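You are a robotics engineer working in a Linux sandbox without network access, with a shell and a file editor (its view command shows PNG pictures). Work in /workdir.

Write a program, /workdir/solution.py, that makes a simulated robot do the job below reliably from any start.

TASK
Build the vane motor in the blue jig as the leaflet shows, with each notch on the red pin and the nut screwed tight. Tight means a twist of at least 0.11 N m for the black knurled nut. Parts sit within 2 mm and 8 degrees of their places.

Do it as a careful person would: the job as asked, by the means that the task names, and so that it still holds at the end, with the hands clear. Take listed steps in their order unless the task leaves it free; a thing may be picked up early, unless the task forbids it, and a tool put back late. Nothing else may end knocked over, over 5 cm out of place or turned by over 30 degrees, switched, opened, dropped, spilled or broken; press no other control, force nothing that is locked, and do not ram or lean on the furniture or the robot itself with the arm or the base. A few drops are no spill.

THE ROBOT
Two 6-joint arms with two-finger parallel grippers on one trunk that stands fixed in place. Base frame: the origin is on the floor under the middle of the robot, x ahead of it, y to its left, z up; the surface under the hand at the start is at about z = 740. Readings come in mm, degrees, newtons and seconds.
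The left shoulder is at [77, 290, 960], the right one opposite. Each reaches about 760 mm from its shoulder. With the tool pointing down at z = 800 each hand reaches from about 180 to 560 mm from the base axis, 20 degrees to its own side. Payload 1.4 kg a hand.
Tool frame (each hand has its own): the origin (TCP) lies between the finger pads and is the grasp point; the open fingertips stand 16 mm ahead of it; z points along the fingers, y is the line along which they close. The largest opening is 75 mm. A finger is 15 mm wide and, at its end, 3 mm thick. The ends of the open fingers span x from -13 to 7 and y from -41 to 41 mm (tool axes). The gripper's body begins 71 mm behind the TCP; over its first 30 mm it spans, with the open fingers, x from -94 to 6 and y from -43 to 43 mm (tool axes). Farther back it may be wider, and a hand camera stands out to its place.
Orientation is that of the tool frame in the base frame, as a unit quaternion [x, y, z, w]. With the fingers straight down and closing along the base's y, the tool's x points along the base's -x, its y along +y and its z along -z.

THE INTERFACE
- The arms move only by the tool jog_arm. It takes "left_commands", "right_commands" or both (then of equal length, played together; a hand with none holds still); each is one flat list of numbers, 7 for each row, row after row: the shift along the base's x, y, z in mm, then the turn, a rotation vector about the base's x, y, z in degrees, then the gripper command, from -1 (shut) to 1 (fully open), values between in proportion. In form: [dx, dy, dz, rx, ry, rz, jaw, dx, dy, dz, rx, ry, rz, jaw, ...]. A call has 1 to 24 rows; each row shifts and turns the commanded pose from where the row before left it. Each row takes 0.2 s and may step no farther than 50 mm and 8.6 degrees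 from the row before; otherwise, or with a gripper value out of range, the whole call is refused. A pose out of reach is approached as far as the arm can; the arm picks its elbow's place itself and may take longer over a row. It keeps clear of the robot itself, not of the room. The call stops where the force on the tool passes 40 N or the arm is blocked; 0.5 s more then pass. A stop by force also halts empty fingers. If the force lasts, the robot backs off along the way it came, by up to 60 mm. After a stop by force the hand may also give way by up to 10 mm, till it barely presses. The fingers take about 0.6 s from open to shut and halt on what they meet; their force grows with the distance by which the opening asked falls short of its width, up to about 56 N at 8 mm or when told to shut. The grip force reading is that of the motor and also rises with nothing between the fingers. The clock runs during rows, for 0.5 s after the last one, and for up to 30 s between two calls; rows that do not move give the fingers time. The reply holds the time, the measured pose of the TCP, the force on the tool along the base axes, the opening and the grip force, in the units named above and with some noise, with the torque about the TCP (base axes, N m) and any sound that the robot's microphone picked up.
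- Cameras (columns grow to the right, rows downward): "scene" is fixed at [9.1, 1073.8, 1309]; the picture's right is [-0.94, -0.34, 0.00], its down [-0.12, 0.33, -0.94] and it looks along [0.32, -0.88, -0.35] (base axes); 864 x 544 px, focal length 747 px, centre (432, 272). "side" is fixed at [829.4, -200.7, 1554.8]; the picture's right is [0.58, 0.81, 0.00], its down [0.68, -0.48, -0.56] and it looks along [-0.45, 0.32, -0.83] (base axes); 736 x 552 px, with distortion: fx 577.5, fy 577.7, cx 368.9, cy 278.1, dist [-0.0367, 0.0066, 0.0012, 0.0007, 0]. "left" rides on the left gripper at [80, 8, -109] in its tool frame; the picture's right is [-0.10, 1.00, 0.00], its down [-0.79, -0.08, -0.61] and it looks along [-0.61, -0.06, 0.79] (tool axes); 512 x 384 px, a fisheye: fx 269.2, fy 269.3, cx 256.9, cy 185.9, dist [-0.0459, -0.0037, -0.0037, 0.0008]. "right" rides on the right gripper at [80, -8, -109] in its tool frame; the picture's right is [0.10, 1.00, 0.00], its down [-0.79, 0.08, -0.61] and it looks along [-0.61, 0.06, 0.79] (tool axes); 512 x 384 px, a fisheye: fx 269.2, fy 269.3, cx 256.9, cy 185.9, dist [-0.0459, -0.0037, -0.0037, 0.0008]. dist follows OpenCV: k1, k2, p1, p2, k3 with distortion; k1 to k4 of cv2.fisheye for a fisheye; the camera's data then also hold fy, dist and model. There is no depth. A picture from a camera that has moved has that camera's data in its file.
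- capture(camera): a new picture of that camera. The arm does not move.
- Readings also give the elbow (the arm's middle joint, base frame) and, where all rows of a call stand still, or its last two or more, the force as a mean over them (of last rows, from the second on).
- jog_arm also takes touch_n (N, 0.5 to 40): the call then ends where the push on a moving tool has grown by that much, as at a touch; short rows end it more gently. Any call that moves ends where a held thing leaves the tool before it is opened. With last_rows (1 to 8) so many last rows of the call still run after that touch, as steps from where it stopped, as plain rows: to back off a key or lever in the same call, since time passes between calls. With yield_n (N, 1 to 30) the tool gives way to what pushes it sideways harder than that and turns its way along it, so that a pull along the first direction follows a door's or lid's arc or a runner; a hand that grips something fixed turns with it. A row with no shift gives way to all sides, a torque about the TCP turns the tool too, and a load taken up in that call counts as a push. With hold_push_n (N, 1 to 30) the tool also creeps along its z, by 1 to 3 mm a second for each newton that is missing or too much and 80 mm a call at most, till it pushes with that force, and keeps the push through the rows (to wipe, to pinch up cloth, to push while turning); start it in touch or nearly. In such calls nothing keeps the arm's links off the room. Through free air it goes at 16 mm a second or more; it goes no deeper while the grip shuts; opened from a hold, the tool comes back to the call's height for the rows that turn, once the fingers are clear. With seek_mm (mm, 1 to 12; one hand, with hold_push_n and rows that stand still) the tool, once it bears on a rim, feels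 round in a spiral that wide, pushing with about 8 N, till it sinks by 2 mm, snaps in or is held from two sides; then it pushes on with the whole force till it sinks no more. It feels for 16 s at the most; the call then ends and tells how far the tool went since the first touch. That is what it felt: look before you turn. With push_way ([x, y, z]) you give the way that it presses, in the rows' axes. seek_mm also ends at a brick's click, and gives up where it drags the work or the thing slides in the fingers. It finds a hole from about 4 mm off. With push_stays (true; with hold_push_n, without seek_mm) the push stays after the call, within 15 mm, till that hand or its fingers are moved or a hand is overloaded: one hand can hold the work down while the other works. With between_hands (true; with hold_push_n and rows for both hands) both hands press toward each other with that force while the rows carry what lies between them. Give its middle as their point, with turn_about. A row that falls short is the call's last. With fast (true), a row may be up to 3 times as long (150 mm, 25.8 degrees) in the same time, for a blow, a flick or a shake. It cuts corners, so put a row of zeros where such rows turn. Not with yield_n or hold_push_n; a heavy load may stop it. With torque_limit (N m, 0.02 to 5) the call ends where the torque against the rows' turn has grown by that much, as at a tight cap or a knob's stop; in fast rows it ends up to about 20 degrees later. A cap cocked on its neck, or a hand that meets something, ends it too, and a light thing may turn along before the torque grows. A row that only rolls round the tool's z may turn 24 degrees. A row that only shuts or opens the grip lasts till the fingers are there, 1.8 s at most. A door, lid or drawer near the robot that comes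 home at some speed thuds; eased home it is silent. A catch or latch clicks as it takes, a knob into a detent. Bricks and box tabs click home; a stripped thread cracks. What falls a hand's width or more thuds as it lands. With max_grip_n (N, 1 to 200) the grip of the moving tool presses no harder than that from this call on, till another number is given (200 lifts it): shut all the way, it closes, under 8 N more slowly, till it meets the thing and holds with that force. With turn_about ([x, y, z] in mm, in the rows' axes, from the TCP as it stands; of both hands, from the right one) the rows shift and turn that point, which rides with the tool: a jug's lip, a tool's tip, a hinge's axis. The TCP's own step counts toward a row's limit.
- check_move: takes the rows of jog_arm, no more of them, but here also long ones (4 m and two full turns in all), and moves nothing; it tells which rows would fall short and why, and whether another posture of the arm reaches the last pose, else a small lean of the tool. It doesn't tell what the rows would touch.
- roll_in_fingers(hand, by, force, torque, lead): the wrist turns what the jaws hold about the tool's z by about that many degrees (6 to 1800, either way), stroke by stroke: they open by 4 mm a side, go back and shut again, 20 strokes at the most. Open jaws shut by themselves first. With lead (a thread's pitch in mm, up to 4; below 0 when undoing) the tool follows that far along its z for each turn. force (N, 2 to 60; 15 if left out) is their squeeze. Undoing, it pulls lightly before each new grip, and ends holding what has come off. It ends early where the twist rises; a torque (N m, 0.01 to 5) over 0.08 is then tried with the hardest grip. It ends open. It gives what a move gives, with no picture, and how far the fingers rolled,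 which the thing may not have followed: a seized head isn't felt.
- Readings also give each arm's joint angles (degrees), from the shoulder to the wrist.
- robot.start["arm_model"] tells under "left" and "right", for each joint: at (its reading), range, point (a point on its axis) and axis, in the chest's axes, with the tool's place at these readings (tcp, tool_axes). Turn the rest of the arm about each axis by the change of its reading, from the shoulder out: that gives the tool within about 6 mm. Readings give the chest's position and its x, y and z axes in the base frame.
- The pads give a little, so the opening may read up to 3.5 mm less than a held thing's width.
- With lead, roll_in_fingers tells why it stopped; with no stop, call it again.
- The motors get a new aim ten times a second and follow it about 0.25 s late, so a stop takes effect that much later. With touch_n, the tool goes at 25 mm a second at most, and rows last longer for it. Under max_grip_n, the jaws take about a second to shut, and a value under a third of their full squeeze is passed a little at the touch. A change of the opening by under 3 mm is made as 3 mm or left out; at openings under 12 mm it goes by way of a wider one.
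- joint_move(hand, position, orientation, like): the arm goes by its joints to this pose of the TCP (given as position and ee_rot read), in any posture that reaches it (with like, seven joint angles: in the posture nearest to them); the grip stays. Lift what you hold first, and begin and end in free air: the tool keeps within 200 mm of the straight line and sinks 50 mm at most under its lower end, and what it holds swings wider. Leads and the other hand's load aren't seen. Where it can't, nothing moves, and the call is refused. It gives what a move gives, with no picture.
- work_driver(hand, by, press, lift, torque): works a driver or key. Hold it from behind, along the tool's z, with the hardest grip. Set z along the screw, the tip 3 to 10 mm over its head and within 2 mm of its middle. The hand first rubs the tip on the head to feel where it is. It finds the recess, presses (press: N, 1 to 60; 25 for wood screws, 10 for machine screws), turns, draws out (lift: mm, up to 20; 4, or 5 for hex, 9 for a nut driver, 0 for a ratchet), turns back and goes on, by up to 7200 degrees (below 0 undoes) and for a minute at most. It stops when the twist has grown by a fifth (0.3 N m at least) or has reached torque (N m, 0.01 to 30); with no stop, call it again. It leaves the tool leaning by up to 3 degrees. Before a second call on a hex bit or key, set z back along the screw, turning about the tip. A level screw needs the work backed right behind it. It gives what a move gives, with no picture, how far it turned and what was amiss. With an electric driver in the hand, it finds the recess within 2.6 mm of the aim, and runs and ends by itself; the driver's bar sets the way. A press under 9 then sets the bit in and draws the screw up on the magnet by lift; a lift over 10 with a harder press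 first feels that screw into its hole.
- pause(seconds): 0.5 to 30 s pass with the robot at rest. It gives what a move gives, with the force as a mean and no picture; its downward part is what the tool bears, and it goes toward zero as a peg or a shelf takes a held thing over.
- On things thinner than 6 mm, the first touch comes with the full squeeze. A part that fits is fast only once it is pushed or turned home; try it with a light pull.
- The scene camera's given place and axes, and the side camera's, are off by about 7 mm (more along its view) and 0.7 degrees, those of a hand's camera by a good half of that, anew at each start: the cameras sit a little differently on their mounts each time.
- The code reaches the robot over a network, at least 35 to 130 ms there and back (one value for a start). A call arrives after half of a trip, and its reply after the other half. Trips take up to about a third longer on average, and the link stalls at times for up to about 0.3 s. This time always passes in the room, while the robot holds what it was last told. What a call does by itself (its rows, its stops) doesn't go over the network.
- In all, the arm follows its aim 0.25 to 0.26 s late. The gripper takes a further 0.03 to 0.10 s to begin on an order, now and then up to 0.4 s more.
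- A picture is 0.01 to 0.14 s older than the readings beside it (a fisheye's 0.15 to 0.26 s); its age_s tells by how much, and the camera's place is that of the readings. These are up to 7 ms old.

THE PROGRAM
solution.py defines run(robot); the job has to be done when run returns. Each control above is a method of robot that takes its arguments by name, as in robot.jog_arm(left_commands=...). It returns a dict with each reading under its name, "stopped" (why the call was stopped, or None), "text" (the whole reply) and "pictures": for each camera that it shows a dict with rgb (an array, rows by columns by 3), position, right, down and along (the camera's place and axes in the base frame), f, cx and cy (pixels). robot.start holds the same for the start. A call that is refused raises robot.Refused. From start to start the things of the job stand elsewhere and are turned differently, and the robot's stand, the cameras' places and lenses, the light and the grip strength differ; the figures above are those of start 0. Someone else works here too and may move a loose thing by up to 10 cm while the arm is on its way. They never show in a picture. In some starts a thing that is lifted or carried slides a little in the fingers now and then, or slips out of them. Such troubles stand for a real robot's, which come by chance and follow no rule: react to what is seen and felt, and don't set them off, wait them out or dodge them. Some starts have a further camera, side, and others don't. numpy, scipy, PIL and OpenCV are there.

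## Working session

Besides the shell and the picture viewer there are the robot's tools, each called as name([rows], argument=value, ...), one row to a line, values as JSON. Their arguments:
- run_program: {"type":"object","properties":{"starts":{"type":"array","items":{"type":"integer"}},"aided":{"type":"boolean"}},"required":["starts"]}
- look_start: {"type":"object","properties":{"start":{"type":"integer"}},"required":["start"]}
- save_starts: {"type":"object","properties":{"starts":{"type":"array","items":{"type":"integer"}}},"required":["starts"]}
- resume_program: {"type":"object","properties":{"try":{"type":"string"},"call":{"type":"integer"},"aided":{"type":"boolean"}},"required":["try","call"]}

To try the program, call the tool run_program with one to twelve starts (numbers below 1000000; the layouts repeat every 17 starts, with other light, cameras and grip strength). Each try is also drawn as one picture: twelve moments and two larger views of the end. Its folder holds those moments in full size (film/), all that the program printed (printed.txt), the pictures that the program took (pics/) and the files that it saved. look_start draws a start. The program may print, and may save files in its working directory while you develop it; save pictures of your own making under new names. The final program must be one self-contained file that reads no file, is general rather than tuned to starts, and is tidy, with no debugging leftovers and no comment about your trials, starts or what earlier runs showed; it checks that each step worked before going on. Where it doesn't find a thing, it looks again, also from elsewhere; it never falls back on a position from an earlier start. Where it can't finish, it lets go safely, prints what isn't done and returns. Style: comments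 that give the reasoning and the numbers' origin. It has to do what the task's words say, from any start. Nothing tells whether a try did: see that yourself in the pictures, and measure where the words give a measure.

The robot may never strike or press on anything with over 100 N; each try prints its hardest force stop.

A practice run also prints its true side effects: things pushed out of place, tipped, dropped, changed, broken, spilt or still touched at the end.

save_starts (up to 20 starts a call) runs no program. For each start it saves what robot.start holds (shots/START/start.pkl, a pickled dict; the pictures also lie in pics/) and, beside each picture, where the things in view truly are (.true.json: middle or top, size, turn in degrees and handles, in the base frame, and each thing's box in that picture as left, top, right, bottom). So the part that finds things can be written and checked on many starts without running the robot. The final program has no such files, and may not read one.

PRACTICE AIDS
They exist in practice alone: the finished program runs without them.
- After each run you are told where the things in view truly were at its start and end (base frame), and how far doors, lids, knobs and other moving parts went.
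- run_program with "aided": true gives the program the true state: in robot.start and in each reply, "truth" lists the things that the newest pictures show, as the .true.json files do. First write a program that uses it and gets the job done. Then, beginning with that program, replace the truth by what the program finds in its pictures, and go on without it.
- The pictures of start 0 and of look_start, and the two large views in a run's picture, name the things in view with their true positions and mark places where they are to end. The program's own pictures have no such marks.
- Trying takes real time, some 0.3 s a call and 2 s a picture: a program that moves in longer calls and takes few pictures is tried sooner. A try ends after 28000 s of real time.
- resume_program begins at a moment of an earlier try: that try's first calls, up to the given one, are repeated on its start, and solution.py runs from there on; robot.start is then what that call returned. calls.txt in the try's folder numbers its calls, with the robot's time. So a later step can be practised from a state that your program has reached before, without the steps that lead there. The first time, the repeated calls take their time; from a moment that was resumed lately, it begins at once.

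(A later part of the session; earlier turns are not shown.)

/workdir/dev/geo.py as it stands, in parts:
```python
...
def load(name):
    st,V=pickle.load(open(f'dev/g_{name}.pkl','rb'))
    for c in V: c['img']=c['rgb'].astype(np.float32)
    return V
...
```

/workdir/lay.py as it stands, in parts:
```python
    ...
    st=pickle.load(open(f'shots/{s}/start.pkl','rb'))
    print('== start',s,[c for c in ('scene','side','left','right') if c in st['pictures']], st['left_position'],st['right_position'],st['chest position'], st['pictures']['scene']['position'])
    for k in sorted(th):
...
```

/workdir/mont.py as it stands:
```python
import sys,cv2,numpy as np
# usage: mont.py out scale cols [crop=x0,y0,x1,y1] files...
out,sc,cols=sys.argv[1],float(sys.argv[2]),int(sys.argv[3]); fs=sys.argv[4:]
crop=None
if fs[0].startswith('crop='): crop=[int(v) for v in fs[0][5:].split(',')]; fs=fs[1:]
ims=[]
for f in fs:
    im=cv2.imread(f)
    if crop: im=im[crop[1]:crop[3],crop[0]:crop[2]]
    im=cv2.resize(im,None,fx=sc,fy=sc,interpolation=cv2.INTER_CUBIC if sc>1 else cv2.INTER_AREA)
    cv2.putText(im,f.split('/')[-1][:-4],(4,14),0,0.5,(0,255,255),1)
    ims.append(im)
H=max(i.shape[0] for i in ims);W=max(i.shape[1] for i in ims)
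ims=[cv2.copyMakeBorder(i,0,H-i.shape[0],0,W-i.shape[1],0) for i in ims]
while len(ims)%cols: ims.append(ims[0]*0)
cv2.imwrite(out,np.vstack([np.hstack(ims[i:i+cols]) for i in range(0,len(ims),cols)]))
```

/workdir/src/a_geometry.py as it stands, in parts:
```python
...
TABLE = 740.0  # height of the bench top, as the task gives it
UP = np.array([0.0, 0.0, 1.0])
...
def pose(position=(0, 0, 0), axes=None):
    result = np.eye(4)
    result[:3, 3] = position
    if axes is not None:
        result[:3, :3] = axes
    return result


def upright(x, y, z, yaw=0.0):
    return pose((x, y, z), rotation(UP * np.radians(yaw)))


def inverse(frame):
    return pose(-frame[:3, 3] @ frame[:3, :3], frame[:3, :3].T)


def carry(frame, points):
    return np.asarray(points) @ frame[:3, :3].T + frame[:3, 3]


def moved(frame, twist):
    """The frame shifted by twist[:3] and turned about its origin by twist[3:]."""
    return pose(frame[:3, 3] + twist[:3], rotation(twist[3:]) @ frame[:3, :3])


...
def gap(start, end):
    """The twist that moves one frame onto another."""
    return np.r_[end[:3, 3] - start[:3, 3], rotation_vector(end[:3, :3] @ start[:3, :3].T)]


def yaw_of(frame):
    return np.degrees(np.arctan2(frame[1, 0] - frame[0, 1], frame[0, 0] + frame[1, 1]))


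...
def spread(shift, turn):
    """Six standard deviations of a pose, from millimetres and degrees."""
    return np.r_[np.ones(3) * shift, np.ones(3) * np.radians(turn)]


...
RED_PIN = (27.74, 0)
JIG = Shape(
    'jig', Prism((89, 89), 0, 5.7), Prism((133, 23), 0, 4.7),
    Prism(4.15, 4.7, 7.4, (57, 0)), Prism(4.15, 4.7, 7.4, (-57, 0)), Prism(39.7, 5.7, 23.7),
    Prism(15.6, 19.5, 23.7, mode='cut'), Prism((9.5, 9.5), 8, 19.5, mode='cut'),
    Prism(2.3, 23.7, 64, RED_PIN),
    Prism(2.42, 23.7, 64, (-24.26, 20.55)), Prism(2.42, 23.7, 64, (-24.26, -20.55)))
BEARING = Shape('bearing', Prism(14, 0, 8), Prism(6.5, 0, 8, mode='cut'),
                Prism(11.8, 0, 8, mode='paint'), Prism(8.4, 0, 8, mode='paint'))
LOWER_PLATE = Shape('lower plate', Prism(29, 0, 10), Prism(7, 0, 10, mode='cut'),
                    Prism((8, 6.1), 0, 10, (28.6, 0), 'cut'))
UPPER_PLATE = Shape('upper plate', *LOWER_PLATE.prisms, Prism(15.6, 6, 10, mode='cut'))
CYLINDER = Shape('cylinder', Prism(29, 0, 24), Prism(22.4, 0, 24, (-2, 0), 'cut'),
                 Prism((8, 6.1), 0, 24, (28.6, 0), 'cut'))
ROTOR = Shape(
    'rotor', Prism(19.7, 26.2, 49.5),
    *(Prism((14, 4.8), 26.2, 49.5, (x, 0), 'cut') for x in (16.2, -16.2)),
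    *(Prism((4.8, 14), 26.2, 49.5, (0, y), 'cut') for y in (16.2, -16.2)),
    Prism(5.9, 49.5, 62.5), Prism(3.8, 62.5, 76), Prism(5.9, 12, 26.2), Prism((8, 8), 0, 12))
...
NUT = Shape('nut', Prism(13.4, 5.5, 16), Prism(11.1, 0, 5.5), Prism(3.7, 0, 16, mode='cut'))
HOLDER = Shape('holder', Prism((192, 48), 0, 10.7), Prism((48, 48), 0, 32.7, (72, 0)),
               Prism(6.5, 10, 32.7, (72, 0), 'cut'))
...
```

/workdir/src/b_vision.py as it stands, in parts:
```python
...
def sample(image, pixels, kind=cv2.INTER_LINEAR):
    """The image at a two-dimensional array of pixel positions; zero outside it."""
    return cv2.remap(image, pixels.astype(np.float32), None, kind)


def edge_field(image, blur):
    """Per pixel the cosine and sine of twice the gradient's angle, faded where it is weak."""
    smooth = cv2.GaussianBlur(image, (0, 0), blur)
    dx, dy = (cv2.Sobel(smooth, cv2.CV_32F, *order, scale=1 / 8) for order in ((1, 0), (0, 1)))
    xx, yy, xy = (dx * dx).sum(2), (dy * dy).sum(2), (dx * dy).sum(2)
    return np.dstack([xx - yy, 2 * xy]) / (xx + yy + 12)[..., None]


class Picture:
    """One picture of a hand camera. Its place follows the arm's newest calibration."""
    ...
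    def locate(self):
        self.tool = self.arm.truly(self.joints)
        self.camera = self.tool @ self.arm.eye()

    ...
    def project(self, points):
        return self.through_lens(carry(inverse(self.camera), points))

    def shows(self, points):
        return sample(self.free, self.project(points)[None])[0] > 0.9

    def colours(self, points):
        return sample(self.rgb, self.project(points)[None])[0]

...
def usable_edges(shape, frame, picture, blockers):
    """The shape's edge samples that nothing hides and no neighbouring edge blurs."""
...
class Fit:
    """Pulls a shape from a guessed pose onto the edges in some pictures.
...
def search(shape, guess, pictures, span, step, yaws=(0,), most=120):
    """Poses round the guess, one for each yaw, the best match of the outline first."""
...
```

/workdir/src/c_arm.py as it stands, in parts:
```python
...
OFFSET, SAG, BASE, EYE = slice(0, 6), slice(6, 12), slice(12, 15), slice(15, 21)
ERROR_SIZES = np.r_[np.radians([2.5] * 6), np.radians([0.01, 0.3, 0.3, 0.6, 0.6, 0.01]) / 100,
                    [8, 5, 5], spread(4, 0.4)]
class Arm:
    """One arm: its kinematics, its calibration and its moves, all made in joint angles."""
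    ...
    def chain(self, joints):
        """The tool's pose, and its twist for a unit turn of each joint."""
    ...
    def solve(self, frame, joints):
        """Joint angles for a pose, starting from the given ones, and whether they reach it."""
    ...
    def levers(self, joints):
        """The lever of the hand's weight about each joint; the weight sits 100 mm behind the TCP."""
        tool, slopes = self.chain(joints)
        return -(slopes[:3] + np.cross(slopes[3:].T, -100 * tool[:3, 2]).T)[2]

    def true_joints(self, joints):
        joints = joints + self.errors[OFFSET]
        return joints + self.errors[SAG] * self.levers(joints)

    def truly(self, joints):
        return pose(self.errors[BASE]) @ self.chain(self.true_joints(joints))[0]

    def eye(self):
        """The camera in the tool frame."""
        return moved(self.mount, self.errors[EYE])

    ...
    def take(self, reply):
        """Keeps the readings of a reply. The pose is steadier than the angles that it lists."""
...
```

run_program(starts=[0,1,2,4,12,10], aided=true)

```text
start 0: the program ran to its end; ended at 207 s after 162 calls; force stops 0; side effects: none; picture: runs/006_start0/film.png
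truly, at the start (base frame, mm): ball bearing middle [503.0, -141.0, 744.0], turned -51.0 degrees; bronze end plate middle [451.0, 224.0, 745.0], turned -91.0 degrees; ball bearing middle [331.0, -7.0, 744.0], turned 112.0 degrees; bronze end plate middle [552.0, 177.0, 745.0], turned -141.0 degrees; dark motor cylinder middle [399.0, 74.0, 752.0], turned 69.0 degrees; slotted rotor middle [322.0, 137.0, 778.0], turned -178.0 degrees; fibre vane middle [543.0, -56.0, 755.0], turned -102.0 degrees; fibre vane middle [510.0, -49.0, 755.0], turned -102.0 degrees; fibre vane middle [477.0, -42.0, 755.0], turned -102.0 degrees; fibre vane middle [443.0, -35.0, 755.0], turned -102.0 degrees; black knurled nut middle [581.0, -177.0, 748.0], turned 7.0 degrees; nylon parts holder middle [522.0, -52.0, 756.0], turned 78.0 degrees; yellow-taped bundle middle [185.0, -480.0, 758.0], turned -179.0 degrees; fine P400 sanding disc middle [590.0, 373.0, 761.0], turned 115.0 degrees; red-taped bundle middle [115.0, -480.0, 758.0], turned -180.0 degrees
truly, at the end (base frame, mm): ball bearing middle [503.0, -141.0, 744.0], turned -51.0 degrees; bronze end plate middle [451.0, 224.0, 745.0], turned -91.0 degrees; ball bearing middle [331.0, -7.0, 744.0], turned 112.0 degrees; bronze end plate middle [552.0, 177.0, 745.0], turned -141.0 degrees; dark motor cylinder middle [399.0, 74.0, 752.0], turned 69.0 degrees; slotted rotor middle [322.0, 137.0, 778.0], turned -178.0 degrees; fibre vane middle [543.0, -56.0, 755.0], turned -102.0 degrees; fibre vane middle [510.0, -49.0, 755.0], turned -102.0 degrees; fibre vane middle [477.0, -42.0, 755.0], turned -102.0 degrees; fibre vane middle [443.0, -35.0, 755.0], turned -102.0 degrees; black knurled nut middle [581.0, -177.0, 748.0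], turned 7.0 degrees; yellow-taped bundle middle [185.0, -480.0, 758.0], turned -179.0 degrees; red-taped bundle middle [115.0, -480.0, 758.0], turned -180.0 degrees; nylon parts holder middle [522.0, -52.0, 756.0], turned 78.0 degrees; fine P400 sanding disc middle [590.0, 373.0, 761.0], turned 115.0 degrees; blue-taped bundle middle [45.0, -480.0, 758.0], turned 179.0 degrees
truly, parts that move: brown tube carton left bottom flap turns from 90 (shut) to 0 (open) degrees: 0 at the start, 0 to 0 on the way, 0 at the end; brown tube carton left wall turns from 90 (shut) to 0 (open) degrees: 2 at the start, 2 to 2 on the way, 2 at the end
calls 162 cpu 1

start 1: the program ran to its end; ended at 218 s after 162 calls; force stops 0; side effects: none; picture: runs/006_start1/film.png
truly, at the start (base frame, mm): ball bearing middle [322.0, -99.0, 744.0], turned -117.0 degrees; bronze end plate middle [358.0, 225.0, 745.0], turned -86.0 degrees; ball bearing middle [454.0, -171.0, 744.0], turned 55.0 degrees; bronze end plate middle [586.0, 159.0, 745.0], turned -17.0 degrees; dark motor cylinder middle [395.0, 93.0, 752.0], turned -53.0 degrees; slotted rotor middle [578.0, -128.0, 778.0], turned 1.0 degrees; fibre vane middle [525.0, -29.0, 755.0], turned -91.0 degrees; fibre vane middle [491.0, -29.0, 755.0], turned -91.0 degrees; fibre vane middle [457.0, -28.0, 755.0], turned -91.0 degrees; fibre vane middle [423.0, -27.0, 755.0], turned -91.0 degrees; black knurled nut middle [495.0, 192.0, 748.0], turned 79.0 degrees; blue tray middle [420.0, 572.0, 771.0], turned -90.0 degrees; nylon parts holder middle [503.0, -29.0, 756.0], turned 89.0 degrees; fine P400 sanding disc middle [590.0, 373.0, 761.0], turned 115.0 degrees; wooden bar holder middle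 [603.0, 572.0, 768.0], turned -90.0 degrees
truly, at the end (base frame, mm): ball bearing middle [322.0, -99.0, 744.0], turned -117.0 degrees; bronze end plate middle [358.0, 225.0, 745.0], turned -86.0 degrees; ball bearing middle [454.0, -171.0, 744.0], turned 55.0 degrees; bronze end plate middle [586.0, 159.0, 745.0], turned -17.0 degrees; dark motor cylinder middle [395.0, 93.0, 752.0], turned -53.0 degrees; slotted rotor middle [578.0, -128.0, 778.0], turned 1.0 degrees; fibre vane middle [525.0, -29.0, 755.0], turned -91.0 degrees; fibre vane middle [491.0, -29.0, 755.0], turned -91.0 degrees; fibre vane middle [457.0, -28.0, 755.0], turned -91.0 degrees; fibre vane middle [423.0, -27.0, 755.0], turned -91.0 degrees; black knurled nut middle [495.0, 192.0, 748.0], turned 79.0 degrees; nylon parts holder middle [503.0, -29.0, 756.0], turned 89.0 degrees; yellow-taped bundle middle [185.0, -480.0, 758.0], turned -179.0 degrees; red-taped bundle middle [115.0, -480.0, 758.0], turned -180.0 degrees; blue-taped bundle middle [45.0, -480.0, 758.0], turned 179.0 degrees; fine P400 sanding disc middle [590.0, 373.0, 761.0], turned 115.0 degrees
truly, parts that move: brown tube carton left bottom flap turns from 90 (shut) to 0 (open) degrees: 0 at the start, 0 to 0 on the way, 0 at the end; brown tube carton left wall turns from 90 (shut) to 0 (open) degrees: 2 at the start, 2 to 2 on the way, 2 at the end
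calls 162 cpu 1

start 2: the program ran to its end; ended at 35 s after 20 calls; force stops 0; side effects: none; picture: runs/006_start2/film.png
truly, at the start (base frame, mm): ball bearing middle [606.0, -93.0, 744.0], turned 19.0 degrees; bronze end plate middle [458.0, 66.0, 745.0], turned -85.0 degrees; ball bearing middle [370.0, -82.0, 744.0], turned -81.0 degrees; bronze end plate middle [595.0, 93.0, 745.0], turned -5.0 degrees; dark motor cylinder middle [571.0, 9.0, 752.0], turned 49.0 degrees; slotted rotor middle [380.0, 1.0, 778.0], turned 178.0 degrees; fibre vane middle [495.0, -202.0, 755.0], turned -109.0 degrees; fibre vane middle [463.0, -190.0, 755.0], turned -109.0 degrees; fibre vane middle [431.0, -179.0, 755.0], turned -109.0 degrees; fibre vane middle [399.0, -168.0, 755.0], turned -109.0 degrees; black knurled nut middle [487.0, -297.0, 748.0], turned 28.0 degrees; nylon parts holder middle [475.0, -194.0, 756.0], turned 71.0 degrees; fine P400 sanding disc middle [590.0, 223.0, 761.0], turned 115.0 degrees; blue tray middle [420.0, 422.0, 771.0], turned -90.0 degrees
truly, at the end (base frame, mm): ball bearing middle [606.0, -93.0, 744.0], turned 19.0 degrees; bronze end plate middle [458.0, 66.0, 745.0], turned -85.0 degrees; ball bearing middle [370.0, -82.0, 744.0], turned -81.0 degrees; bronze end plate middle [595.0, 93.0, 745.0], turned -5.0 degrees; dark motor cylinder middle [571.0, 9.0, 752.0], turned 49.0 degrees; slotted rotor middle [380.0, 1.0, 778.0], turned 178.0 degrees; fibre vane middle [495.0, -202.0, 755.0], turned -109.0 degrees; fibre vane middle [463.0, -190.0, 755.0], turned -109.0 degrees; fibre vane middle [431.0, -179.0, 755.0], turned -109.0 degrees; fibre vane middle [399.0, -168.0, 755.0], turned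 -109.0 degrees; black knurled nut middle [487.0, -297.0, 748.0], turned 28.0 degrees; blue tray middle [420.0, 422.0, 771.0], turned -90.0 degrees; nylon parts holder middle [475.0, -194.0, 756.0], turned 71.0 degrees; yellow-taped bundle middle [185.0, -630.0, 758.0], turned -179.0 degrees; red-taped bundle middle [115.0, -630.0, 758.0], turned -180.0 degrees; fine P400 sanding disc middle [590.0, 223.0, 761.0], turned 115.0 degrees
calls 20 cpu 0

start 4: the program ran to its end; ended at 34 s after 20 calls; force stops 0; side effects: none; picture: runs/006_start4/film.png
truly, at the start (base frame, mm): ball bearing middle [433.0, 141.0, 744.0], turned -159.0 degrees; bronze end plate middle [339.0, 217.0, 745.0], turned -75.0 degrees; ball bearing middle [319.0, -101.0, 744.0], turned 79.0 degrees; bronze end plate middle [438.0, 221.0, 745.0], turned -95.0 degrees; dark motor cylinder middle [193.0, 15.0, 752.0], turned -112.0 degrees; slotted rotor middle [246.0, 108.0, 778.0], turned -23.0 degrees; fibre vane middle [369.0, -33.0, 755.0], turned -97.0 degrees; fibre vane middle [335.0, -28.0, 755.0], turned -97.0 degrees; fibre vane middle [301.0, -24.0, 755.0], turned -97.0 degrees; fibre vane middle [267.0, -20.0, 755.0], turned -97.0 degrees; black knurled nut middle [256.0, -117.0, 748.0], turned -57.0 degrees; nylon parts holder middle [347.0, -30.0, 756.0], turned 83.0 degrees; leaflet middle [597.0, 3.0, 873.0], turned -91.0 degrees; fine P400 sanding disc middle [440.0, 373.0, 761.0], turned 115.0 degrees
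truly, at the end (base frame, mm): ball bearing middle [433.0, 141.0, 744.0], turned -159.0 degrees; bronze end plate middle [339.0, 217.0, 745.0], turned -75.0 degrees; ball bearing middle [319.0, -101.0, 744.0], turned 79.0 degrees; bronze end plate middle [438.0, 221.0, 745.0], turned -95.0 degrees; dark motor cylinder middle [193.0, 15.0, 752.0], turned -112.0 degrees; slotted rotor middle [246.0, 108.0, 778.0], turned -23.0 degrees; fibre vane middle [369.0, -33.0, 755.0], turned -97.0 degrees; fibre vane middle [335.0, -28.0, 755.0], turned -97.0 degrees; fibre vane middle [301.0, -24.0, 755.0], turned -97.0 degrees; fibre vane middle [267.0, -20.0, 755.0], turned -97.0 degrees; black knurled nut middle [256.0, -117.0, 748.0], turned -57.0 degrees; fine P400 sanding disc middle [440.0, 373.0, 761.0], turned 115.0 degrees; blue tray middle [270.0, 572.0, 771.0], turned -90.0 degrees; yellow-taped bundle middle [35.0, -480.0, 758.0], turned -179.0 degrees; wooden bar holder middle [453.0, 572.0, 768.0], turned -90.0 degrees; nylon parts holder middle [347.0, -30.0, 756.0], turned 83.0 degrees
calls 20 cpu 0

start 12: the program ran to its end; ended at 35 s after 20 calls; force stops 0; side effects: none; picture: runs/006_start12/film.png
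truly, at the start (base frame, mm): ball bearing middle [390.0, 91.0, 744.0], turned 92.0 degrees; bronze end plate middle [449.0, 272.0, 745.0], turned -91.0 degrees; ball bearing middle [396.0, -88.0, 744.0], turned -131.0 degrees; bronze end plate middle [444.0, 162.0, 745.0], turned 116.0 degrees; dark motor cylinder middle [628.0, 179.0, 752.0], turned 109.0 degrees; slotted rotor middle [485.0, -170.0, 778.0], turned -29.0 degrees; fibre vane middle [493.0, 14.0, 755.0], turned -85.0 degrees; fibre vane middle [459.0, 11.0, 755.0], turned -85.0 degrees; fibre vane middle [425.0, 8.0, 755.0], turned -85.0 degrees; fibre vane middle [391.0, 5.0, 755.0], turned -85.0 degrees; black knurled nut middle [639.0, 29.0, 748.0], turned 23.0 degrees; nylon parts holder middle [471.0, 12.0, 756.0], turned 95.0 degrees; yellow-taped bundle middle [235.0, -430.0, 758.0], turned -179.0 degrees; red-taped bundle middle [165.0, -430.0, 758.0], turned -180.0 degrees
truly, at the end (base frame, mm): ball bearing middle [390.0, 91.0, 744.0], turned 92.0 degrees; bronze end plate middle [449.0, 272.0, 745.0], turned -91.0 degrees; ball bearing middle [396.0, -88.0, 744.0], turned -131.0 degrees; bronze end plate middle [444.0, 162.0, 745.0], turned 116.0 degrees; dark motor cylinder middle [628.0, 179.0, 752.0], turned 109.0 degrees; slotted rotor middle [485.0, -170.0, 778.0], turned -29.0 degrees; fibre vane middle [493.0, 14.0, 755.0], turned -85.0 degrees; fibre vane middle [459.0, 11.0, 755.0], turned -85.0 degrees; fibre vane middle [425.0, 8.0, 755.0], turned -85.0 degrees; fibre vane middle [391.0, 5.0, 755.0], turned -85.0 degrees; black knurled nut middle [639.0, 29.0, 748.0], turned 23.0 degrees; yellow-taped bundle middle [235.0, -430.0, 758.0], turned -179.0 degrees;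 red-taped bundle middle [165.0, -430.0, 758.0], turned -180.0 degrees; blue-taped bundle middle [95.0, -430.0, 758.0], turned 179.0 degrees; brown tube carton left wall middle [-50.0, -360.0, 748.0], turned to 2.0 degrees (shut 90.0, open 0.0); brown tube carton left bottom flap middle [-50.0, -273.0, 748.0], turned to 0.0 degrees (shut 90.0, open 0.0)
truly, parts that move: brown tube carton left wall turns from 90 (shut) to 0 (open) degrees: 2 at the start, 2 to 2 on the way, 2 at the end; brown tube carton left bottom flap turns from 90 (shut) to 0 (open) degrees: 0 at the start, 0 to 0 on the way, 0 at the end; brown tube carton left top flap turns from 90 (shut) to 0 (open) degrees: 0 at the start, 0 to 0 on the way, 0 at the end
calls 20 cpu 0

start 10: the program ran to its end; ended at 33 s after 20 calls; force stops 0; side effects: none; picture: runs/006_start10/film.png
truly, at the start (base frame, mm): ball bearing middle [366.0, -233.0, 744.0], turned 49.0 degrees; bronze end plate middle [357.0, 114.0, 745.0], turned -83.0 degrees; ball bearing middle [585.0, -80.0, 744.0], turned -138.0 degrees; bronze end plate middle [562.0, 148.0, 745.0], turned 40.0 degrees; dark motor cylinder middle [421.0, -5.0, 752.0], turned -96.0 degrees; slotted rotor middle [561.0, -187.0, 778.0], turned -176.0 degrees; fibre vane middle [442.0, -122.0, 755.0], turned -81.0 degrees; fibre vane middle [408.0, -127.0, 755.0], turned -81.0 degrees; fibre vane middle [375.0, -133.0, 755.0], turned -81.0 degrees; fibre vane middle [341.0, -138.0, 755.0], turned -81.0 degrees; black knurled nut middle [312.0, -35.0, 748.0], turned -88.0 degrees; nylon parts holder middle [420.0, -125.0, 756.0], turned 99.0 degrees; yellow-taped bundle middle [185.0, -580.0, 758.0], turned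 -179.0 degrees
truly, at the end (base frame, mm): ball bearing middle [366.0, -233.0, 744.0], turned 49.0 degrees; bronze end plate middle [357.0, 114.0, 745.0], turned -83.0 degrees; ball bearing middle [585.0, -80.0, 744.0], turned -138.0 degrees; bronze end plate middle [562.0, 148.0, 745.0], turned 40.0 degrees; dark motor cylinder middle [421.0, -5.0, 752.0], turned -96.0 degrees; slotted rotor middle [561.0, -187.0, 778.0], turned -176.0 degrees; fibre vane middle [442.0, -122.0, 755.0], turned -81.0 degrees; fibre vane middle [408.0, -127.0, 755.0], turned -81.0 degrees; fibre vane middle [375.0, -133.0, 755.0], turned -81.0 degrees; fibre vane middle [341.0, -138.0, 755.0], turned -81.0 degrees; black knurled nut middle [312.0, -35.0, 748.0], turned -88.0 degrees; blue tray middle [420.0, 472.0, 771.0], turned -90.0 degrees; yellow-taped bundle middle [185.0, -580.0, 758.0], turned -179.0 degrees; red-taped bundle middle [115.0, -580.0, 758.0], turned -180.0 degrees; nylon parts holder middle [420.0, -125.0, 756.0], turned 99.0 degrees; blue-taped bundle middle [45.0, -580.0, 758.0], turned 179.0 degrees
calls 20 cpu 0
```

```bash
cd /workdir && cat > dev/t12.py <<'E'
import pickle,numpy as np,cv2
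np.set_printoptions(precision=2,suppress=True,linewidth=200)
im=np.full((720,1200,3),255,np.uint8)
for r,col in (('0',(0,0,255)),('1',(255,0,0))):
    st,log,N=pickle.load(open(f'runs/006_start{r}/log.pkl','rb'))
    A=np.degrees([n[1] for n in N]); D=np.degrees([n[2]-n[0] for n in N])
    print('idle mean',[round(D[A[:,j]==0,j].mean(),3) for j in range(6)],'sd',np.array([D[A[:,j]==0,j].std() for j in range(6)]))
    for j in range(6):
        o=np.array([200+400*(j%3),180+360*(j//3)])
        cv2.line(im,tuple(o-[195,0]),tuple(o+[195,0]),(0,0,0)); cv2.line(im,tuple(o-[0,170]),tuple(o+[0,170]),(0,0,0))
        for k in(-2,-1,1,2): cv2.line(im,tuple(o+[k*68,-170]),tuple(o+[k*68,170]),(220,220,220))
        for k in(-2,-1,1,2): cv2.line(im,tuple(o+[-195,k*75]),tuple(o+[195,k*75]),(220,220,220))
        for a,d in zip(A[:,j],D[:,j]): cv2.circle(im,(int(o[0]+a*68),int(o[1]-d*150)),2,col,-1)
cv2.imwrite('pics/f.png',im)
E
python3 dev/t12.py; python3 mont.py pics/g.png 0.75 4 runs/006_start4/pics/*_left.png runs/006_start12/pics/*_right.png; ls runs/006_start4/pics
```

```text
idle mean [np.float64(-0.01), np.float64(0.0), np.float64(0.098), np.float64(-0.017), np.float64(0.001), np.float64(-0.024)] sd [0.08 0.06 0.17 0.12 0.06 0.09]
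idle mean [np.float64(-0.004), np.float64(0.007), np.float64(-0.039), np.float64(0.027), np.float64(0.011), np.float64(0.001)] sd [0.06 0.07 0.11 0.16 0.08 0.07]
000_left.json
000_left.png
000_right.json
000_right.png
000_scene.json
000_scene.png
000_side.json
000_side.png
005_left.json
005_left.png
008_left.json
008_left.png
010_left.json
010_left.png
012_left.json
012_left.png
016_right.json
016_right.png
019_right.json
019_right.png
021_right.json
021_right.png
023_right.json
023_right.png
```

View /workdir/pics/f.png

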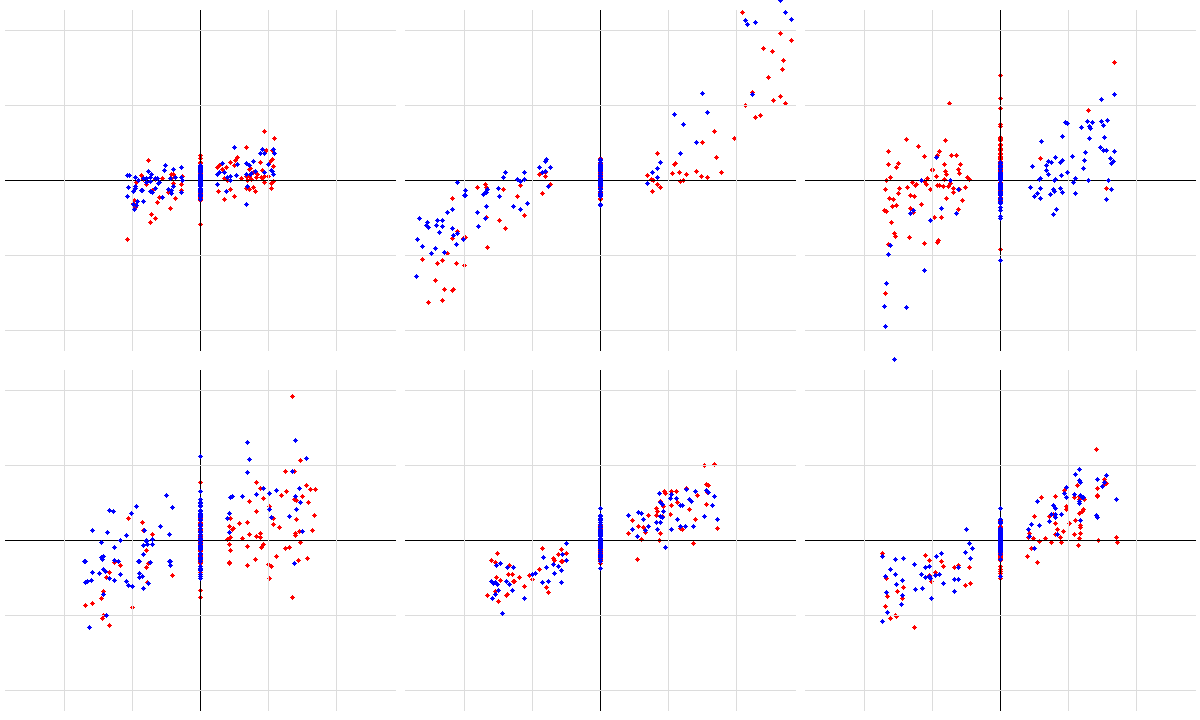

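View /workdir/pics/g.png

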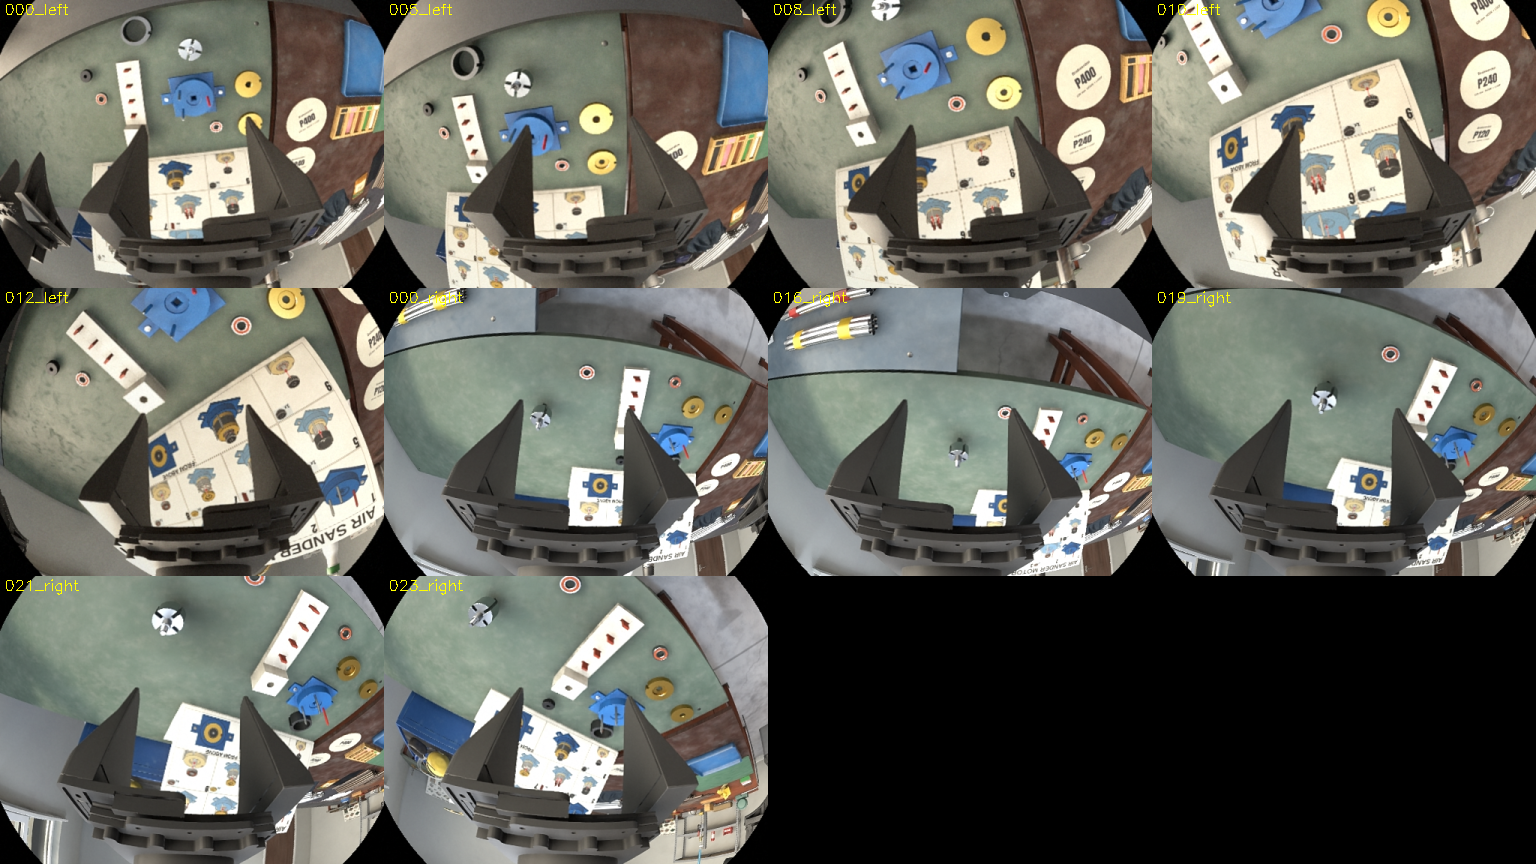

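```bash
cd /workdir && cat > src/d_bench.py <<'E'
# ---------------------------------------------------------------- finding things, and calibrating on the jig

CELL = 1.5  # of the maps of the bench
GRID = np.stack(np.meshgrid(np.arange(100, 760, CELL), np.arange(-440, 440, CELL), [0.0],
                            indexing='ij'), -1)[:, :, 0]
ON_BENCH = spread([6, 6, 1.5], [0.5, 0.5, 6])  # doubt about a thing that stands on the bench


def ring(inner, outer, length=0, yaw=0):
    """A kernel that averages over a ring, or with a length over a band round a line."""
    line = np.arange(-int((outer + length / 2) / CELL), int((outer + length / 2) / CELL) + 1) * CELL
    place = (line[:, None] + 1j * line) * np.exp(-1j * np.radians(yaw))
    distance = np.hypot(np.maximum(np.abs(place.real) - length / 2, 0), place.imag)
    kernel = (distance >= inner) & (distance <= outer)
    return np.float32(kernel / kernel.sum()), np.angle(place)


class Map:
    """A picture laid onto the level plane at some height over the bench.

    Colours are logarithms relative to the bench's own, so light and colour cast drop out.
    """

    def __init__(self, picture, height):
        pixels = picture.project(GRID + UP * (TABLE + height))
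        self.rgb = sample(picture.rgb, pixels)
        # What lies far off or at a slant is too coarse to count much.
        far = np.linalg.norm(GRID + UP * TABLE - picture.camera[:3, 3], axis=2)
        self.weight = sample(picture.free, pixels) * np.float32(np.minimum(300 / far, 1) ** 4)
        colour = np.log(self.rgb + 8)
        bench = (self.weight > 0.2) & (np.abs(GRID[..., 1]) < 250) & (GRID[..., 0] < 650)
        if bench.any():
            colour -= np.median(colour[bench], axis=0)
        self.light = colour.mean(2)
        self.warm = colour[..., 0] - colour[..., 2]
        self.edges = edge_field(self.rgb, 0.8)

    def mean(self, layer, *band):
        kernel = ring(*band)[0]
        seen = self.weight > 0
        return (cv2.filter2D(layer * seen, -1, kernel)
                / np.maximum(cv2.filter2D(np.float32(seen), -1, kernel), 0.6))

    def circle(self, radius):
        """Near 1 at the middle of a circular edge of this radius."""
        kernel, angle = ring(radius - CELL / 2, radius + CELL / 2)
        edges = self.edges * (self.weight > 0)[..., None]
        return -(cv2.filter2D(edges[..., 0], -1, np.float32(kernel * np.cos(2 * angle)))
                 - cv2.filter2D(edges[..., 1], -1, np.float32(kernel * np.sin(2 * angle))))


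def ramp(value, low, high):
    return np.clip((value - low) / (high - low), 0, 1)


# For each shape: the height of its top face, and how much each place of a map looks like it.
LOOKS = {
    JIG: (15, lambda m: ramp(m.mean(m.warm, 50, 75) - m.mean(m.warm, 0, 40), 0.1, 1.5)),
    BEARING: (8, lambda m: m.circle(14) * ramp(m.mean(m.warm, 8.5, 11.5) - m.mean(m.warm, 17, 22), 0, 0.2)
              * (1 - ramp(m.mean(m.warm, 17, 25), 0.3, 0.6))),
    LOWER_PLATE: (10, lambda m: m.circle(29) * ramp(m.mean(m.warm, 17, 26), 0.1, 0.4)),
    CYLINDER: (24, lambda m: (m.circle(29) + cv2.dilate(m.circle(22.4), np.ones((3, 3)))) / 2
               * (1 - ramp(m.mean(np.abs(m.warm), 17, 27), 0.2, 0.5))),
    ROTOR: (49.5, lambda m: m.circle(19.7) * (1 - ramp(np.abs(m.mean(m.warm, 8, 18)), 0.25, 0.5))),
    NUT: (16, lambda m: m.circle(13.4) * ramp(-m.mean(m.light, 0, 12), -0.1, 0.4)),
    HOLDER: (15, lambda m: np.max([m.mean(m.light, 0, 20, 145, yaw) - m.mean(np.abs(m.light), 34, 44, 145, yaw)
                                   for yaw in range(0, 180, 12)], axis=0) / 2),
}
LOOKS[UPPER_PLATE] = LOOKS[LOWER_PLATE]


def candidates(shape, pictures, count):
    """The places that look most like the shape in all the pictures together."""
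    height, likeness = LOOKS[shape]
    maps = [Map(picture, height) for picture in pictures]
    # The widening lets pictures agree that are a few millimetres at odds.
    score = (sum(cv2.dilate(np.float32(likeness(m)), np.ones((3, 3))) * m.weight for m in maps)
             / (sum(m.weight for m in maps) + 0.3))
    score = cv2.GaussianBlur(score, (0, 0), 1.2)
    places = []
    while len(places) < count and score.max() > 0.08:
        place = GRID.reshape(-1, 3)[score.argmax()]
        places.append((score.max(), upright(*place[:2], TABLE)))
        score[np.linalg.norm(GRID - place, axis=2) < min(1.6 * shape.radius, 70)] = 0
    return places


class Calibration:
    """Works out both arms' errors, and the jig's place, from pictures of the jig and the fingers."""

    def __init__(self, arms):
        self.arms, self.jig, self.sightings = arms, None, []

    def add(self, picture, fit, of_jig):
        seen = inverse(picture.camera) @ fit.frame
        # Neighbouring samples err alike, hence 1.5 pixels where each is good to a fifth.
        noise = 1.5 ** 2 * np.linalg.inv(fit.information + np.diag(1 / spread(50, 20) ** 2))
        self.sightings.append((picture.arm, picture.joints, seen, noise, of_jig))
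        for _ in range(2 if len(self.sightings) > 12 else 4):
            self.improve()
        picture.locate()

    def improve(self):
        """One Gauss-Newton step for the errors of both arms and the jig's x, y and yaw."""
        size = len(ERROR_SIZES)
        prior = 1 / np.r_[ERROR_SIZES, ERROR_SIZES, 100, 100, 1] ** 2
        normal = np.diag(prior)
        pull = -prior * np.r_[self.arms[0].errors, self.arms[1].errors, 0, 0, 0]
        for arm, joints, seen, noise, of_jig in self.sightings:
            tool = arm.truly(joints)
            camera = tool @ arm.eye()
            thing = camera @ seen
            slopes = np.zeros((6, len(prior)))
            own = slopes[:, size * self.arms.index(arm):]
            own[:, EYE] = lever(thing[:3, 3] - camera[:3, 3]) @ np.kron(np.eye(2), tool[:3, :3])
            if of_jig:
                turns = lever(thing[:3, 3] - tool[:3, 3]) @ arm.chain(arm.true_joints(joints))[1]
                own[:, OFFSET], own[:, SAG], own[:3, BASE] = turns, turns * arm.levers(joints), np.eye(3)
                slopes[[0, 1, 5], [-3, -2, -1]] = -1
                noise = noise + np.radians(0.15) ** 2 * turns @ turns.T  # the joints' play
            error = gap(thing, self.jig if of_jig else tool)
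            weight = np.linalg.inv(noise + np.diag(spread(0.25, 0.1) ** 2))
            normal += slopes.T @ weight @ slopes
            pull += slopes.T @ weight @ error
        step = np.linalg.solve(normal, pull)
        for arm, change in zip(self.arms, (step[:size], step[size:-3])):
            arm.errors = arm.errors + change
        if self.jig is not None:
            self.jig = moved(self.jig, np.r_[step[-3:-1], 0, 0, 0, step[-1]])

    def see_fingers(self, picture):
        """The open fingers' outline tells where the camera sits on the hand."""
        picture.locate()
        fits = [Fit(picture.fingers, picture.tool @ pose((x, y, 0)), [picture], spread(4, 0.5), reach=6)
                for x in (-3, 0, 3) for y in (-3, 0, 3)]
        fit = max(fits, key=lambda f: f.support)
        if fit.support > 0.6:
            self.add(picture, fit, False)
        return fit

    def see_jig(self, picture, guesses, blockers=()):
        """Fits the jig where the arm's errors are still large; it must show its red pin."""
        picture.locate()
        fits = [Fit(JIG, guess, [picture], spread(15, 3), blockers=blockers, reach=6) for guess in guesses]
        fit = max(fits, key=lambda f: f.support)
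        pin = picture.colours(carry(fit.frame, [[*RED_PIN, z] for z in range(30, 62, 4)]))
        red = (pin[:, 0] > 1.15 * pin[:, 1]).mean()
        if fit.count < 200 or fit.support < 0.5 or red < 0.3:
            return None
        if self.jig is None:
            self.jig = upright(*fit.frame[:2, 3], TABLE, yaw_of(fit.frame))
        self.add(picture, fit, True)
        return fit

    def seek_jig(self, picture):
        """Looks for the jig anywhere in one picture, or near its place once that is known."""
        picture.locate()
        if self.jig is not None:
            known = any(arm is picture.arm and of_jig for arm, *_, of_jig in self.sightings)
            if picture.shows(carry(self.jig, JIG.points)).mean() < 0.5:
                return None
            return self.see_jig(picture, search(JIG, self.jig, [picture], 14 if known else 50, 2.5,
                                                (0,) if known else (-5, 0, 5))[:2])
        for _, place in candidates(JIG, [picture], 2):
            found = search(JIG, place, [picture], 15, 2.5, range(0, 180, 5))[:2]
            fit = self.see_jig(picture, [f @ upright(0, 0, 0, yaw) for f in found for yaw in (0, 180)])
            if fit:
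                return fit
        return None


def lever(offset):
    """Turns a twist about one point into the twist about a point that lies at this offset."""
    result = np.eye(6)
    result[:3, 3:] = np.cross(np.eye(3), offset).T
    return result


E
cat > dev/off.py <<'E'
import pickle,time,sys,glob,re
for f in sorted(glob.glob('/workdir/src/*.py')): exec(compile(open(f).read(),f,'exec'))
np.set_printoptions(precision=2,suppress=True,linewidth=200)
def load(run):
    st,log,notes=pickle.load(open(f'/workdir/runs/{run}/log.pkl','rb'))
    class R: start=st
    arms=[Arm(R,h) for h in('left','right')]; pics=[]
    for i,(name,k,r) in enumerate(log):
        if name=='capture':
            A=arms[k['camera']=='right']; p=Picture(A,r['pictures'][A.hand]); p.call=i+1; pics.append(p)
        elif 'left_position' in r:
            for A in arms: A.take(r)
    return st,log,notes,arms,pics
def draw(p,items,centre=None,half=90,scale=4,gamma=.7):
    if centre is None: x0,y0,x1,y1=0,0,512,280
    else:
        u=p.project(np.array(centre,float)[None])[0]; x0=int(np.clip(u[0]-half,0,512-2*half)); y0=int(np.clip(u[1]-half,0,384-2*half)); x1,y1=x0+2*half,y0+2*half
    im=cv2.resize(((p.rgb[y0:y1,x0:x1]/255)**gamma*255).astype(np.uint8),None,fx=scale,fy=scale,interpolation=cv2.INTER_CUBIC)
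    for k,(sh,fr,*bl) in enumerate(items):
        P=usable_edges(sh,fr,p,bl[0] if bl else ())[0]
        for u in p.project(carry(fr,P))[::2]: cv2.circle(im,tuple(int(v) for v in np.round((u-[x0,y0]+.5)*scale-.5)),1,[(255,0,255),(0,255,0),(255,255,0)][k%3],-1)
    return im
def save(ims,cols,name='/workdir/pics/f.png'):
    ims=list(ims)
    while len(ims)%cols: ims.append(ims[0]*0)
    cv2.imwrite(name,np.vstack([np.hstack(ims[i:i+cols]) for i in range(0,len(ims),cols)])[...,::-1])
E
cat > dev/t13.py <<'E'
exec(open('dev/off.py').read())
NAMES={'bearing':BEARING,'plate':LOWER_PLATE,'cylinder':CYLINDER,'rotor':ROTOR,'nut':NUT,'nylon':HOLDER}
for s in sys.argv[1:]:
    st,log,notes,arms,pics=load('006_start'+s); t=time.time()
    C=Calibration(arms); print('== start',s,'fingers',np.array([C.see_fingers(p).support for p in pics]))
    for A in arms: print('  eye',A.errors[EYE][:3],np.degrees(A.errors[EYE][3:]))
    todo=list(pics)
    for rnd in range(2):
        for p in list(todo):
            f=C.seek_jig(p)
            if f: todo.remove(p); print('  ',pics.index(p),f.count,'%.2f'%f.support,end=';')
    print('\n  jig',C.jig[:2,3],yaw_of(C.jig),'t %.1f'%(time.time()-t))
    for A in arms: print('  ',np.degrees(A.errors[OFFSET]),A.errors[BASE],A.errors[EYE][:3])
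    for p in pics: p.locate()
    tr={(t['name'],tuple(t['centre'])) for n,k,r in log[:20] for t in r.get('truth',[])}
    for nm,sh in NAMES.items():
        T=np.array([c[:2] for n,c in tr if nm in n]); out=''
        for sc,f in candidates(sh,pics,4):
            d=f[:2,3]-T; d=d[np.linalg.norm(d,axis=1).argmin()]
            out+=' %.2f%s'%(sc,'*(%d,%d)'%tuple(d) if np.linalg.norm(d)<30 else '@%d,%d'%tuple(f[:2,3]))
        print('  ',nm,out)
    print('  t %.1f'%(time.time()-t))
E
python3 dev/t13.py 0 1 2 4 10 12
```

```text
== start 0 fingers [0.9  0.96 0.95 0.97 0.97 0.97 0.96 0.94]
  eye [ 2.4  -1.69 -2.42] [ 0.08  0.49 -0.05]
  eye [-1.98  0.85  2.44] [ 0.29  0.34 -0.22]
   0 252 0.92;   1 490 0.93;   2 551 0.96;   3 497 0.93;   5 207 0.95;   6 310 0.95;
  jig [490.14 103.98] 90.62775467326173 t 2.8
   [-0.53 -0.94  0.71  2.11  0.27  2.27] [ 1.21 -0.46  1.54] [ 2.45 -1.7  -2.4 ]
   [ 0.81 -0.14  0.11  0.79  0.9   1.78] [-1.21  0.46  0.54] [-1.97  0.91  2.44]
   bearing  0.79*(-7,5) 0.78*(-9,3) 0.34@545,181 0.26@547,-53
   plate  0.60*(-10,5) 0.43*(-12,4) 0.23@695,-45 0.17@227,227
   cylinder  0.77*(-9,5) 0.39@529,184 0.31@592,-63 0.30@439,-35
   rotor  0.45@383,88 0.43*(-10,3) 0.37@533,-167 0.34@652,95
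   nut  0.59*(-8,7) 0.37@383,77 0.32@700,-44 0.29@167,-147
   nylon  0.12*(-17,5)
  t 12.0
== start 1 fingers [0.93 0.96 0.95 0.96 0.95 0.95 0.94 0.9 ]
  eye [ 0.7   3.07 -6.02] [ 0.11  0.29 -0.09]
  eye [0.98 1.69 4.62] [-0.06  0.47  0.  ]
   0 320 0.91;   1 499 0.92;   2 545 0.96;   3 508 0.94;   6 322 0.94;   7 346 0.90;
  jig [500.39 103.93] 90.28461441449757 t 2.7
   [ 0.17 -0.76 -0.3   0.09  1.04 -0.15] [ 0.58 -1.2   0.57] [ 0.79  3.07 -5.96]
   [ 0.83 -0.67 -0.11 -1.24 -0.64 -0.26] [-0.58  1.2  -1.11] [0.99 1.68 4.64]
   bearing  0.79*(1,2) 0.77*(0,1) 0.26@422,-14 0.22@538,-26
   plate  0.75*(0,4) 0.56*(0,4) 0.24@716,-65 0.16@560,305
   cylinder  0.69*(0,2) 0.36@583,-29 0.31@484,202 0.29@430,-26
   rotor  0.37@466,193 0.36@389,101 0.34*(2,4) 0.32@670,83
   nut  0.62*(0,4) 0.33@389,91 0.32@508,100 0.31@713,-63
   nylon  0.12*(-5,1)
  t 11.5
== start 2 fingers [0.91 0.93 0.9  0.96 0.89 0.9  0.91 0.92]
  eye [ 1.03  1.76 -0.98] [ 0.15  0.26 -0.11]
  eye [-1.21 -2.95  1.52] [0.04 0.28 0.19]
   2 363 0.90;   3 380 0.91;   6 405 0.96;   7 507 0.93;
  jig [488.55 -50.26] 89.81087563189655 t 4.3
   [-0.3  -0.58  0.81  2.03 -1.64 -0.47] [ 0.94 -0.6   0.95] [ 1.    1.83 -1.  ]
   [ 0.64 -0.92  1.63  0.63  1.    1.56] [-0.94  0.6  -0.69] [-1.19 -2.88  1.52]
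   bearing  0.76*(-12,-1) 0.64*(-12,0) 0.30@454,-186 0.28@491,-195
   plate  0.76*(-13,0) 0.74*(-12,1) 0.21@701,-245 0.17@590,355
   cylinder  0.47*(-12,1) 0.41@536,-222 0.32@646,41 0.28@484,-203
   rotor  0.40@451,-278 0.36*(-11,0) 0.31@620,55 0.28@658,-89
   nut  0.53*(-13,-2) 0.32@553,11 0.28@577,7 0.25*(-22,17)
   nylon  0.20*(4,-6) 0.19@413,-174 0.09@716,-140 0.09@547,-221
  t 12.4
== start 4 fingers [0.92 0.92 0.95 0.96 0.97 0.95 0.96 0.95]
  eye [ 2.77 -1.52  0.44] [-0.07  0.33  0.07]
  eye [-1.39  2.53 -0.24] [-0.13  0.13  0.03]
   0 400 0.91;   1 633 0.96;   3 343 0.96;   4 228 0.94;   5 469 0.89;   6 471 0.90;   7 468 0.93;
  jig [329.89 106.87] 91.48570215888489 t 2.2
   [-1.13 -0.41  1.    5.13  0.06 -1.89] [ 3.03 -2.34  3.68] [ 2.79 -1.52  0.38]
   [ 1.96 -1.35  0.6   0.31  0.36 -3.55] [-3.03  2.34 -0.27] [-1.36  2.42 -0.24]
   bearing  0.80*(-21,10) 0.70*(-15,6) 0.27@508,-155 0.26@503,176
   plate  0.63*(-24,9) 0.61*(-23,9) 0.52@536,-102 0.19@655,-122
   cylinder  0.59*(-19,2) 0.44@403,-32 0.32@263,-14 0.28@352,-29
   rotor  0.36@473,167 0.34@182,34 0.32@500,-99 0.31*(-20,4)
   nut  0.60@529,-102 0.50@539,167 0.46*(-16,4) 0.35@179,16
   nylon  0.17*(-8,5) 0.09@569,-176 0.08@268,-18
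  t 10.5
== start 10 fingers [0.89 0.91 0.87 0.91 0.95 0.95 0.96 0.92]
  eye [-4.24 -0.62  5.8 ] [-0.18  0.23  0.07]
  eye [-1.14  2.02 -0.2 ] [ 0.2   0.41 -0.19]
   1 259 0.56;   2 381 0.95;   3 407 0.94;   6 374 0.94;   7 379 0.90;
  jig [501.45   0.29] 89.59203171404744 t 3.7
   [-0.38  0.67 -1.7   0.28 -0.04 -1.59] [-0.01 -2.38 -0.44] [-4.3  -0.69  5.68]
   [-0.05 -0.93  1.19 -0.86  0.91  4.29] [ 0.01  2.38 -1.73] [-1.09  2.18 -0.19]
   bearing  0.66*(0,-1) 0.59*(-2,-1) 0.37@566,145 0.23@208,-306
   plate  0.53*(-3,-1) 0.47*(1,0) 0.23@700,-189 0.19@655,403
   cylinder  0.78*(1,-1) 0.38@496,-114 0.37@641,89 0.33@440,-120
   rotor  0.37@415,8 0.35*(1,-1) 0.34@412,-24 0.31@178,-429
   nut  0.65*(0,-3) 0.44@416,-8 0.35@712,83 0.28@700,-189
   nylon  0.16*(14,0) 0.10@365,-137
  t 11.8
== start 12 fingers [0.95 0.94 0.93 0.9  0.91 0.9  0.9  0.94]
  eye [-1.89  1.75 -1.95] [-0.11  0.17 -0.01]
  eye [-1.44  1.14  3.78] [-0.2   0.18  0.14]
   1 437 0.91;   2 509 0.94;   3 470 0.95;   6 218 0.95;
  jig [540.41 158.9 ] 90.80693944677614 t 3.4
   [-0.23 -0.72  1.12  2.11  1.85  0.56] [ 2.16 -1.64  0.9 ] [-1.88  1.71 -1.97]
   [ 2.07 -0.33 -0.69 -1.55  3.92  0.42] [-2.16  1.64 -0.78] [-1.41  1.25  3.79]
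   bearing  0.80*(-8,6) 0.45*(-3,5) 0.31@437,167 0.25@499,23
   plate  0.71*(-11,7) 0.56*(-11,9) 0.17@277,292 0.17@485,356
   cylinder  0.51*(-10,11) 0.31@544,26 0.26@388,17 0.25@608,46
   rotor  0.40@587,187 0.34*(6,6) 0.30@706,148 0.26@232,-308
   nut  0.51*(-9,14) 0.31@550,157 0.30@626,181 0.27@589,203
   nylon  0.11*(7,8) 0.10@748,-65
  t 11.4
```

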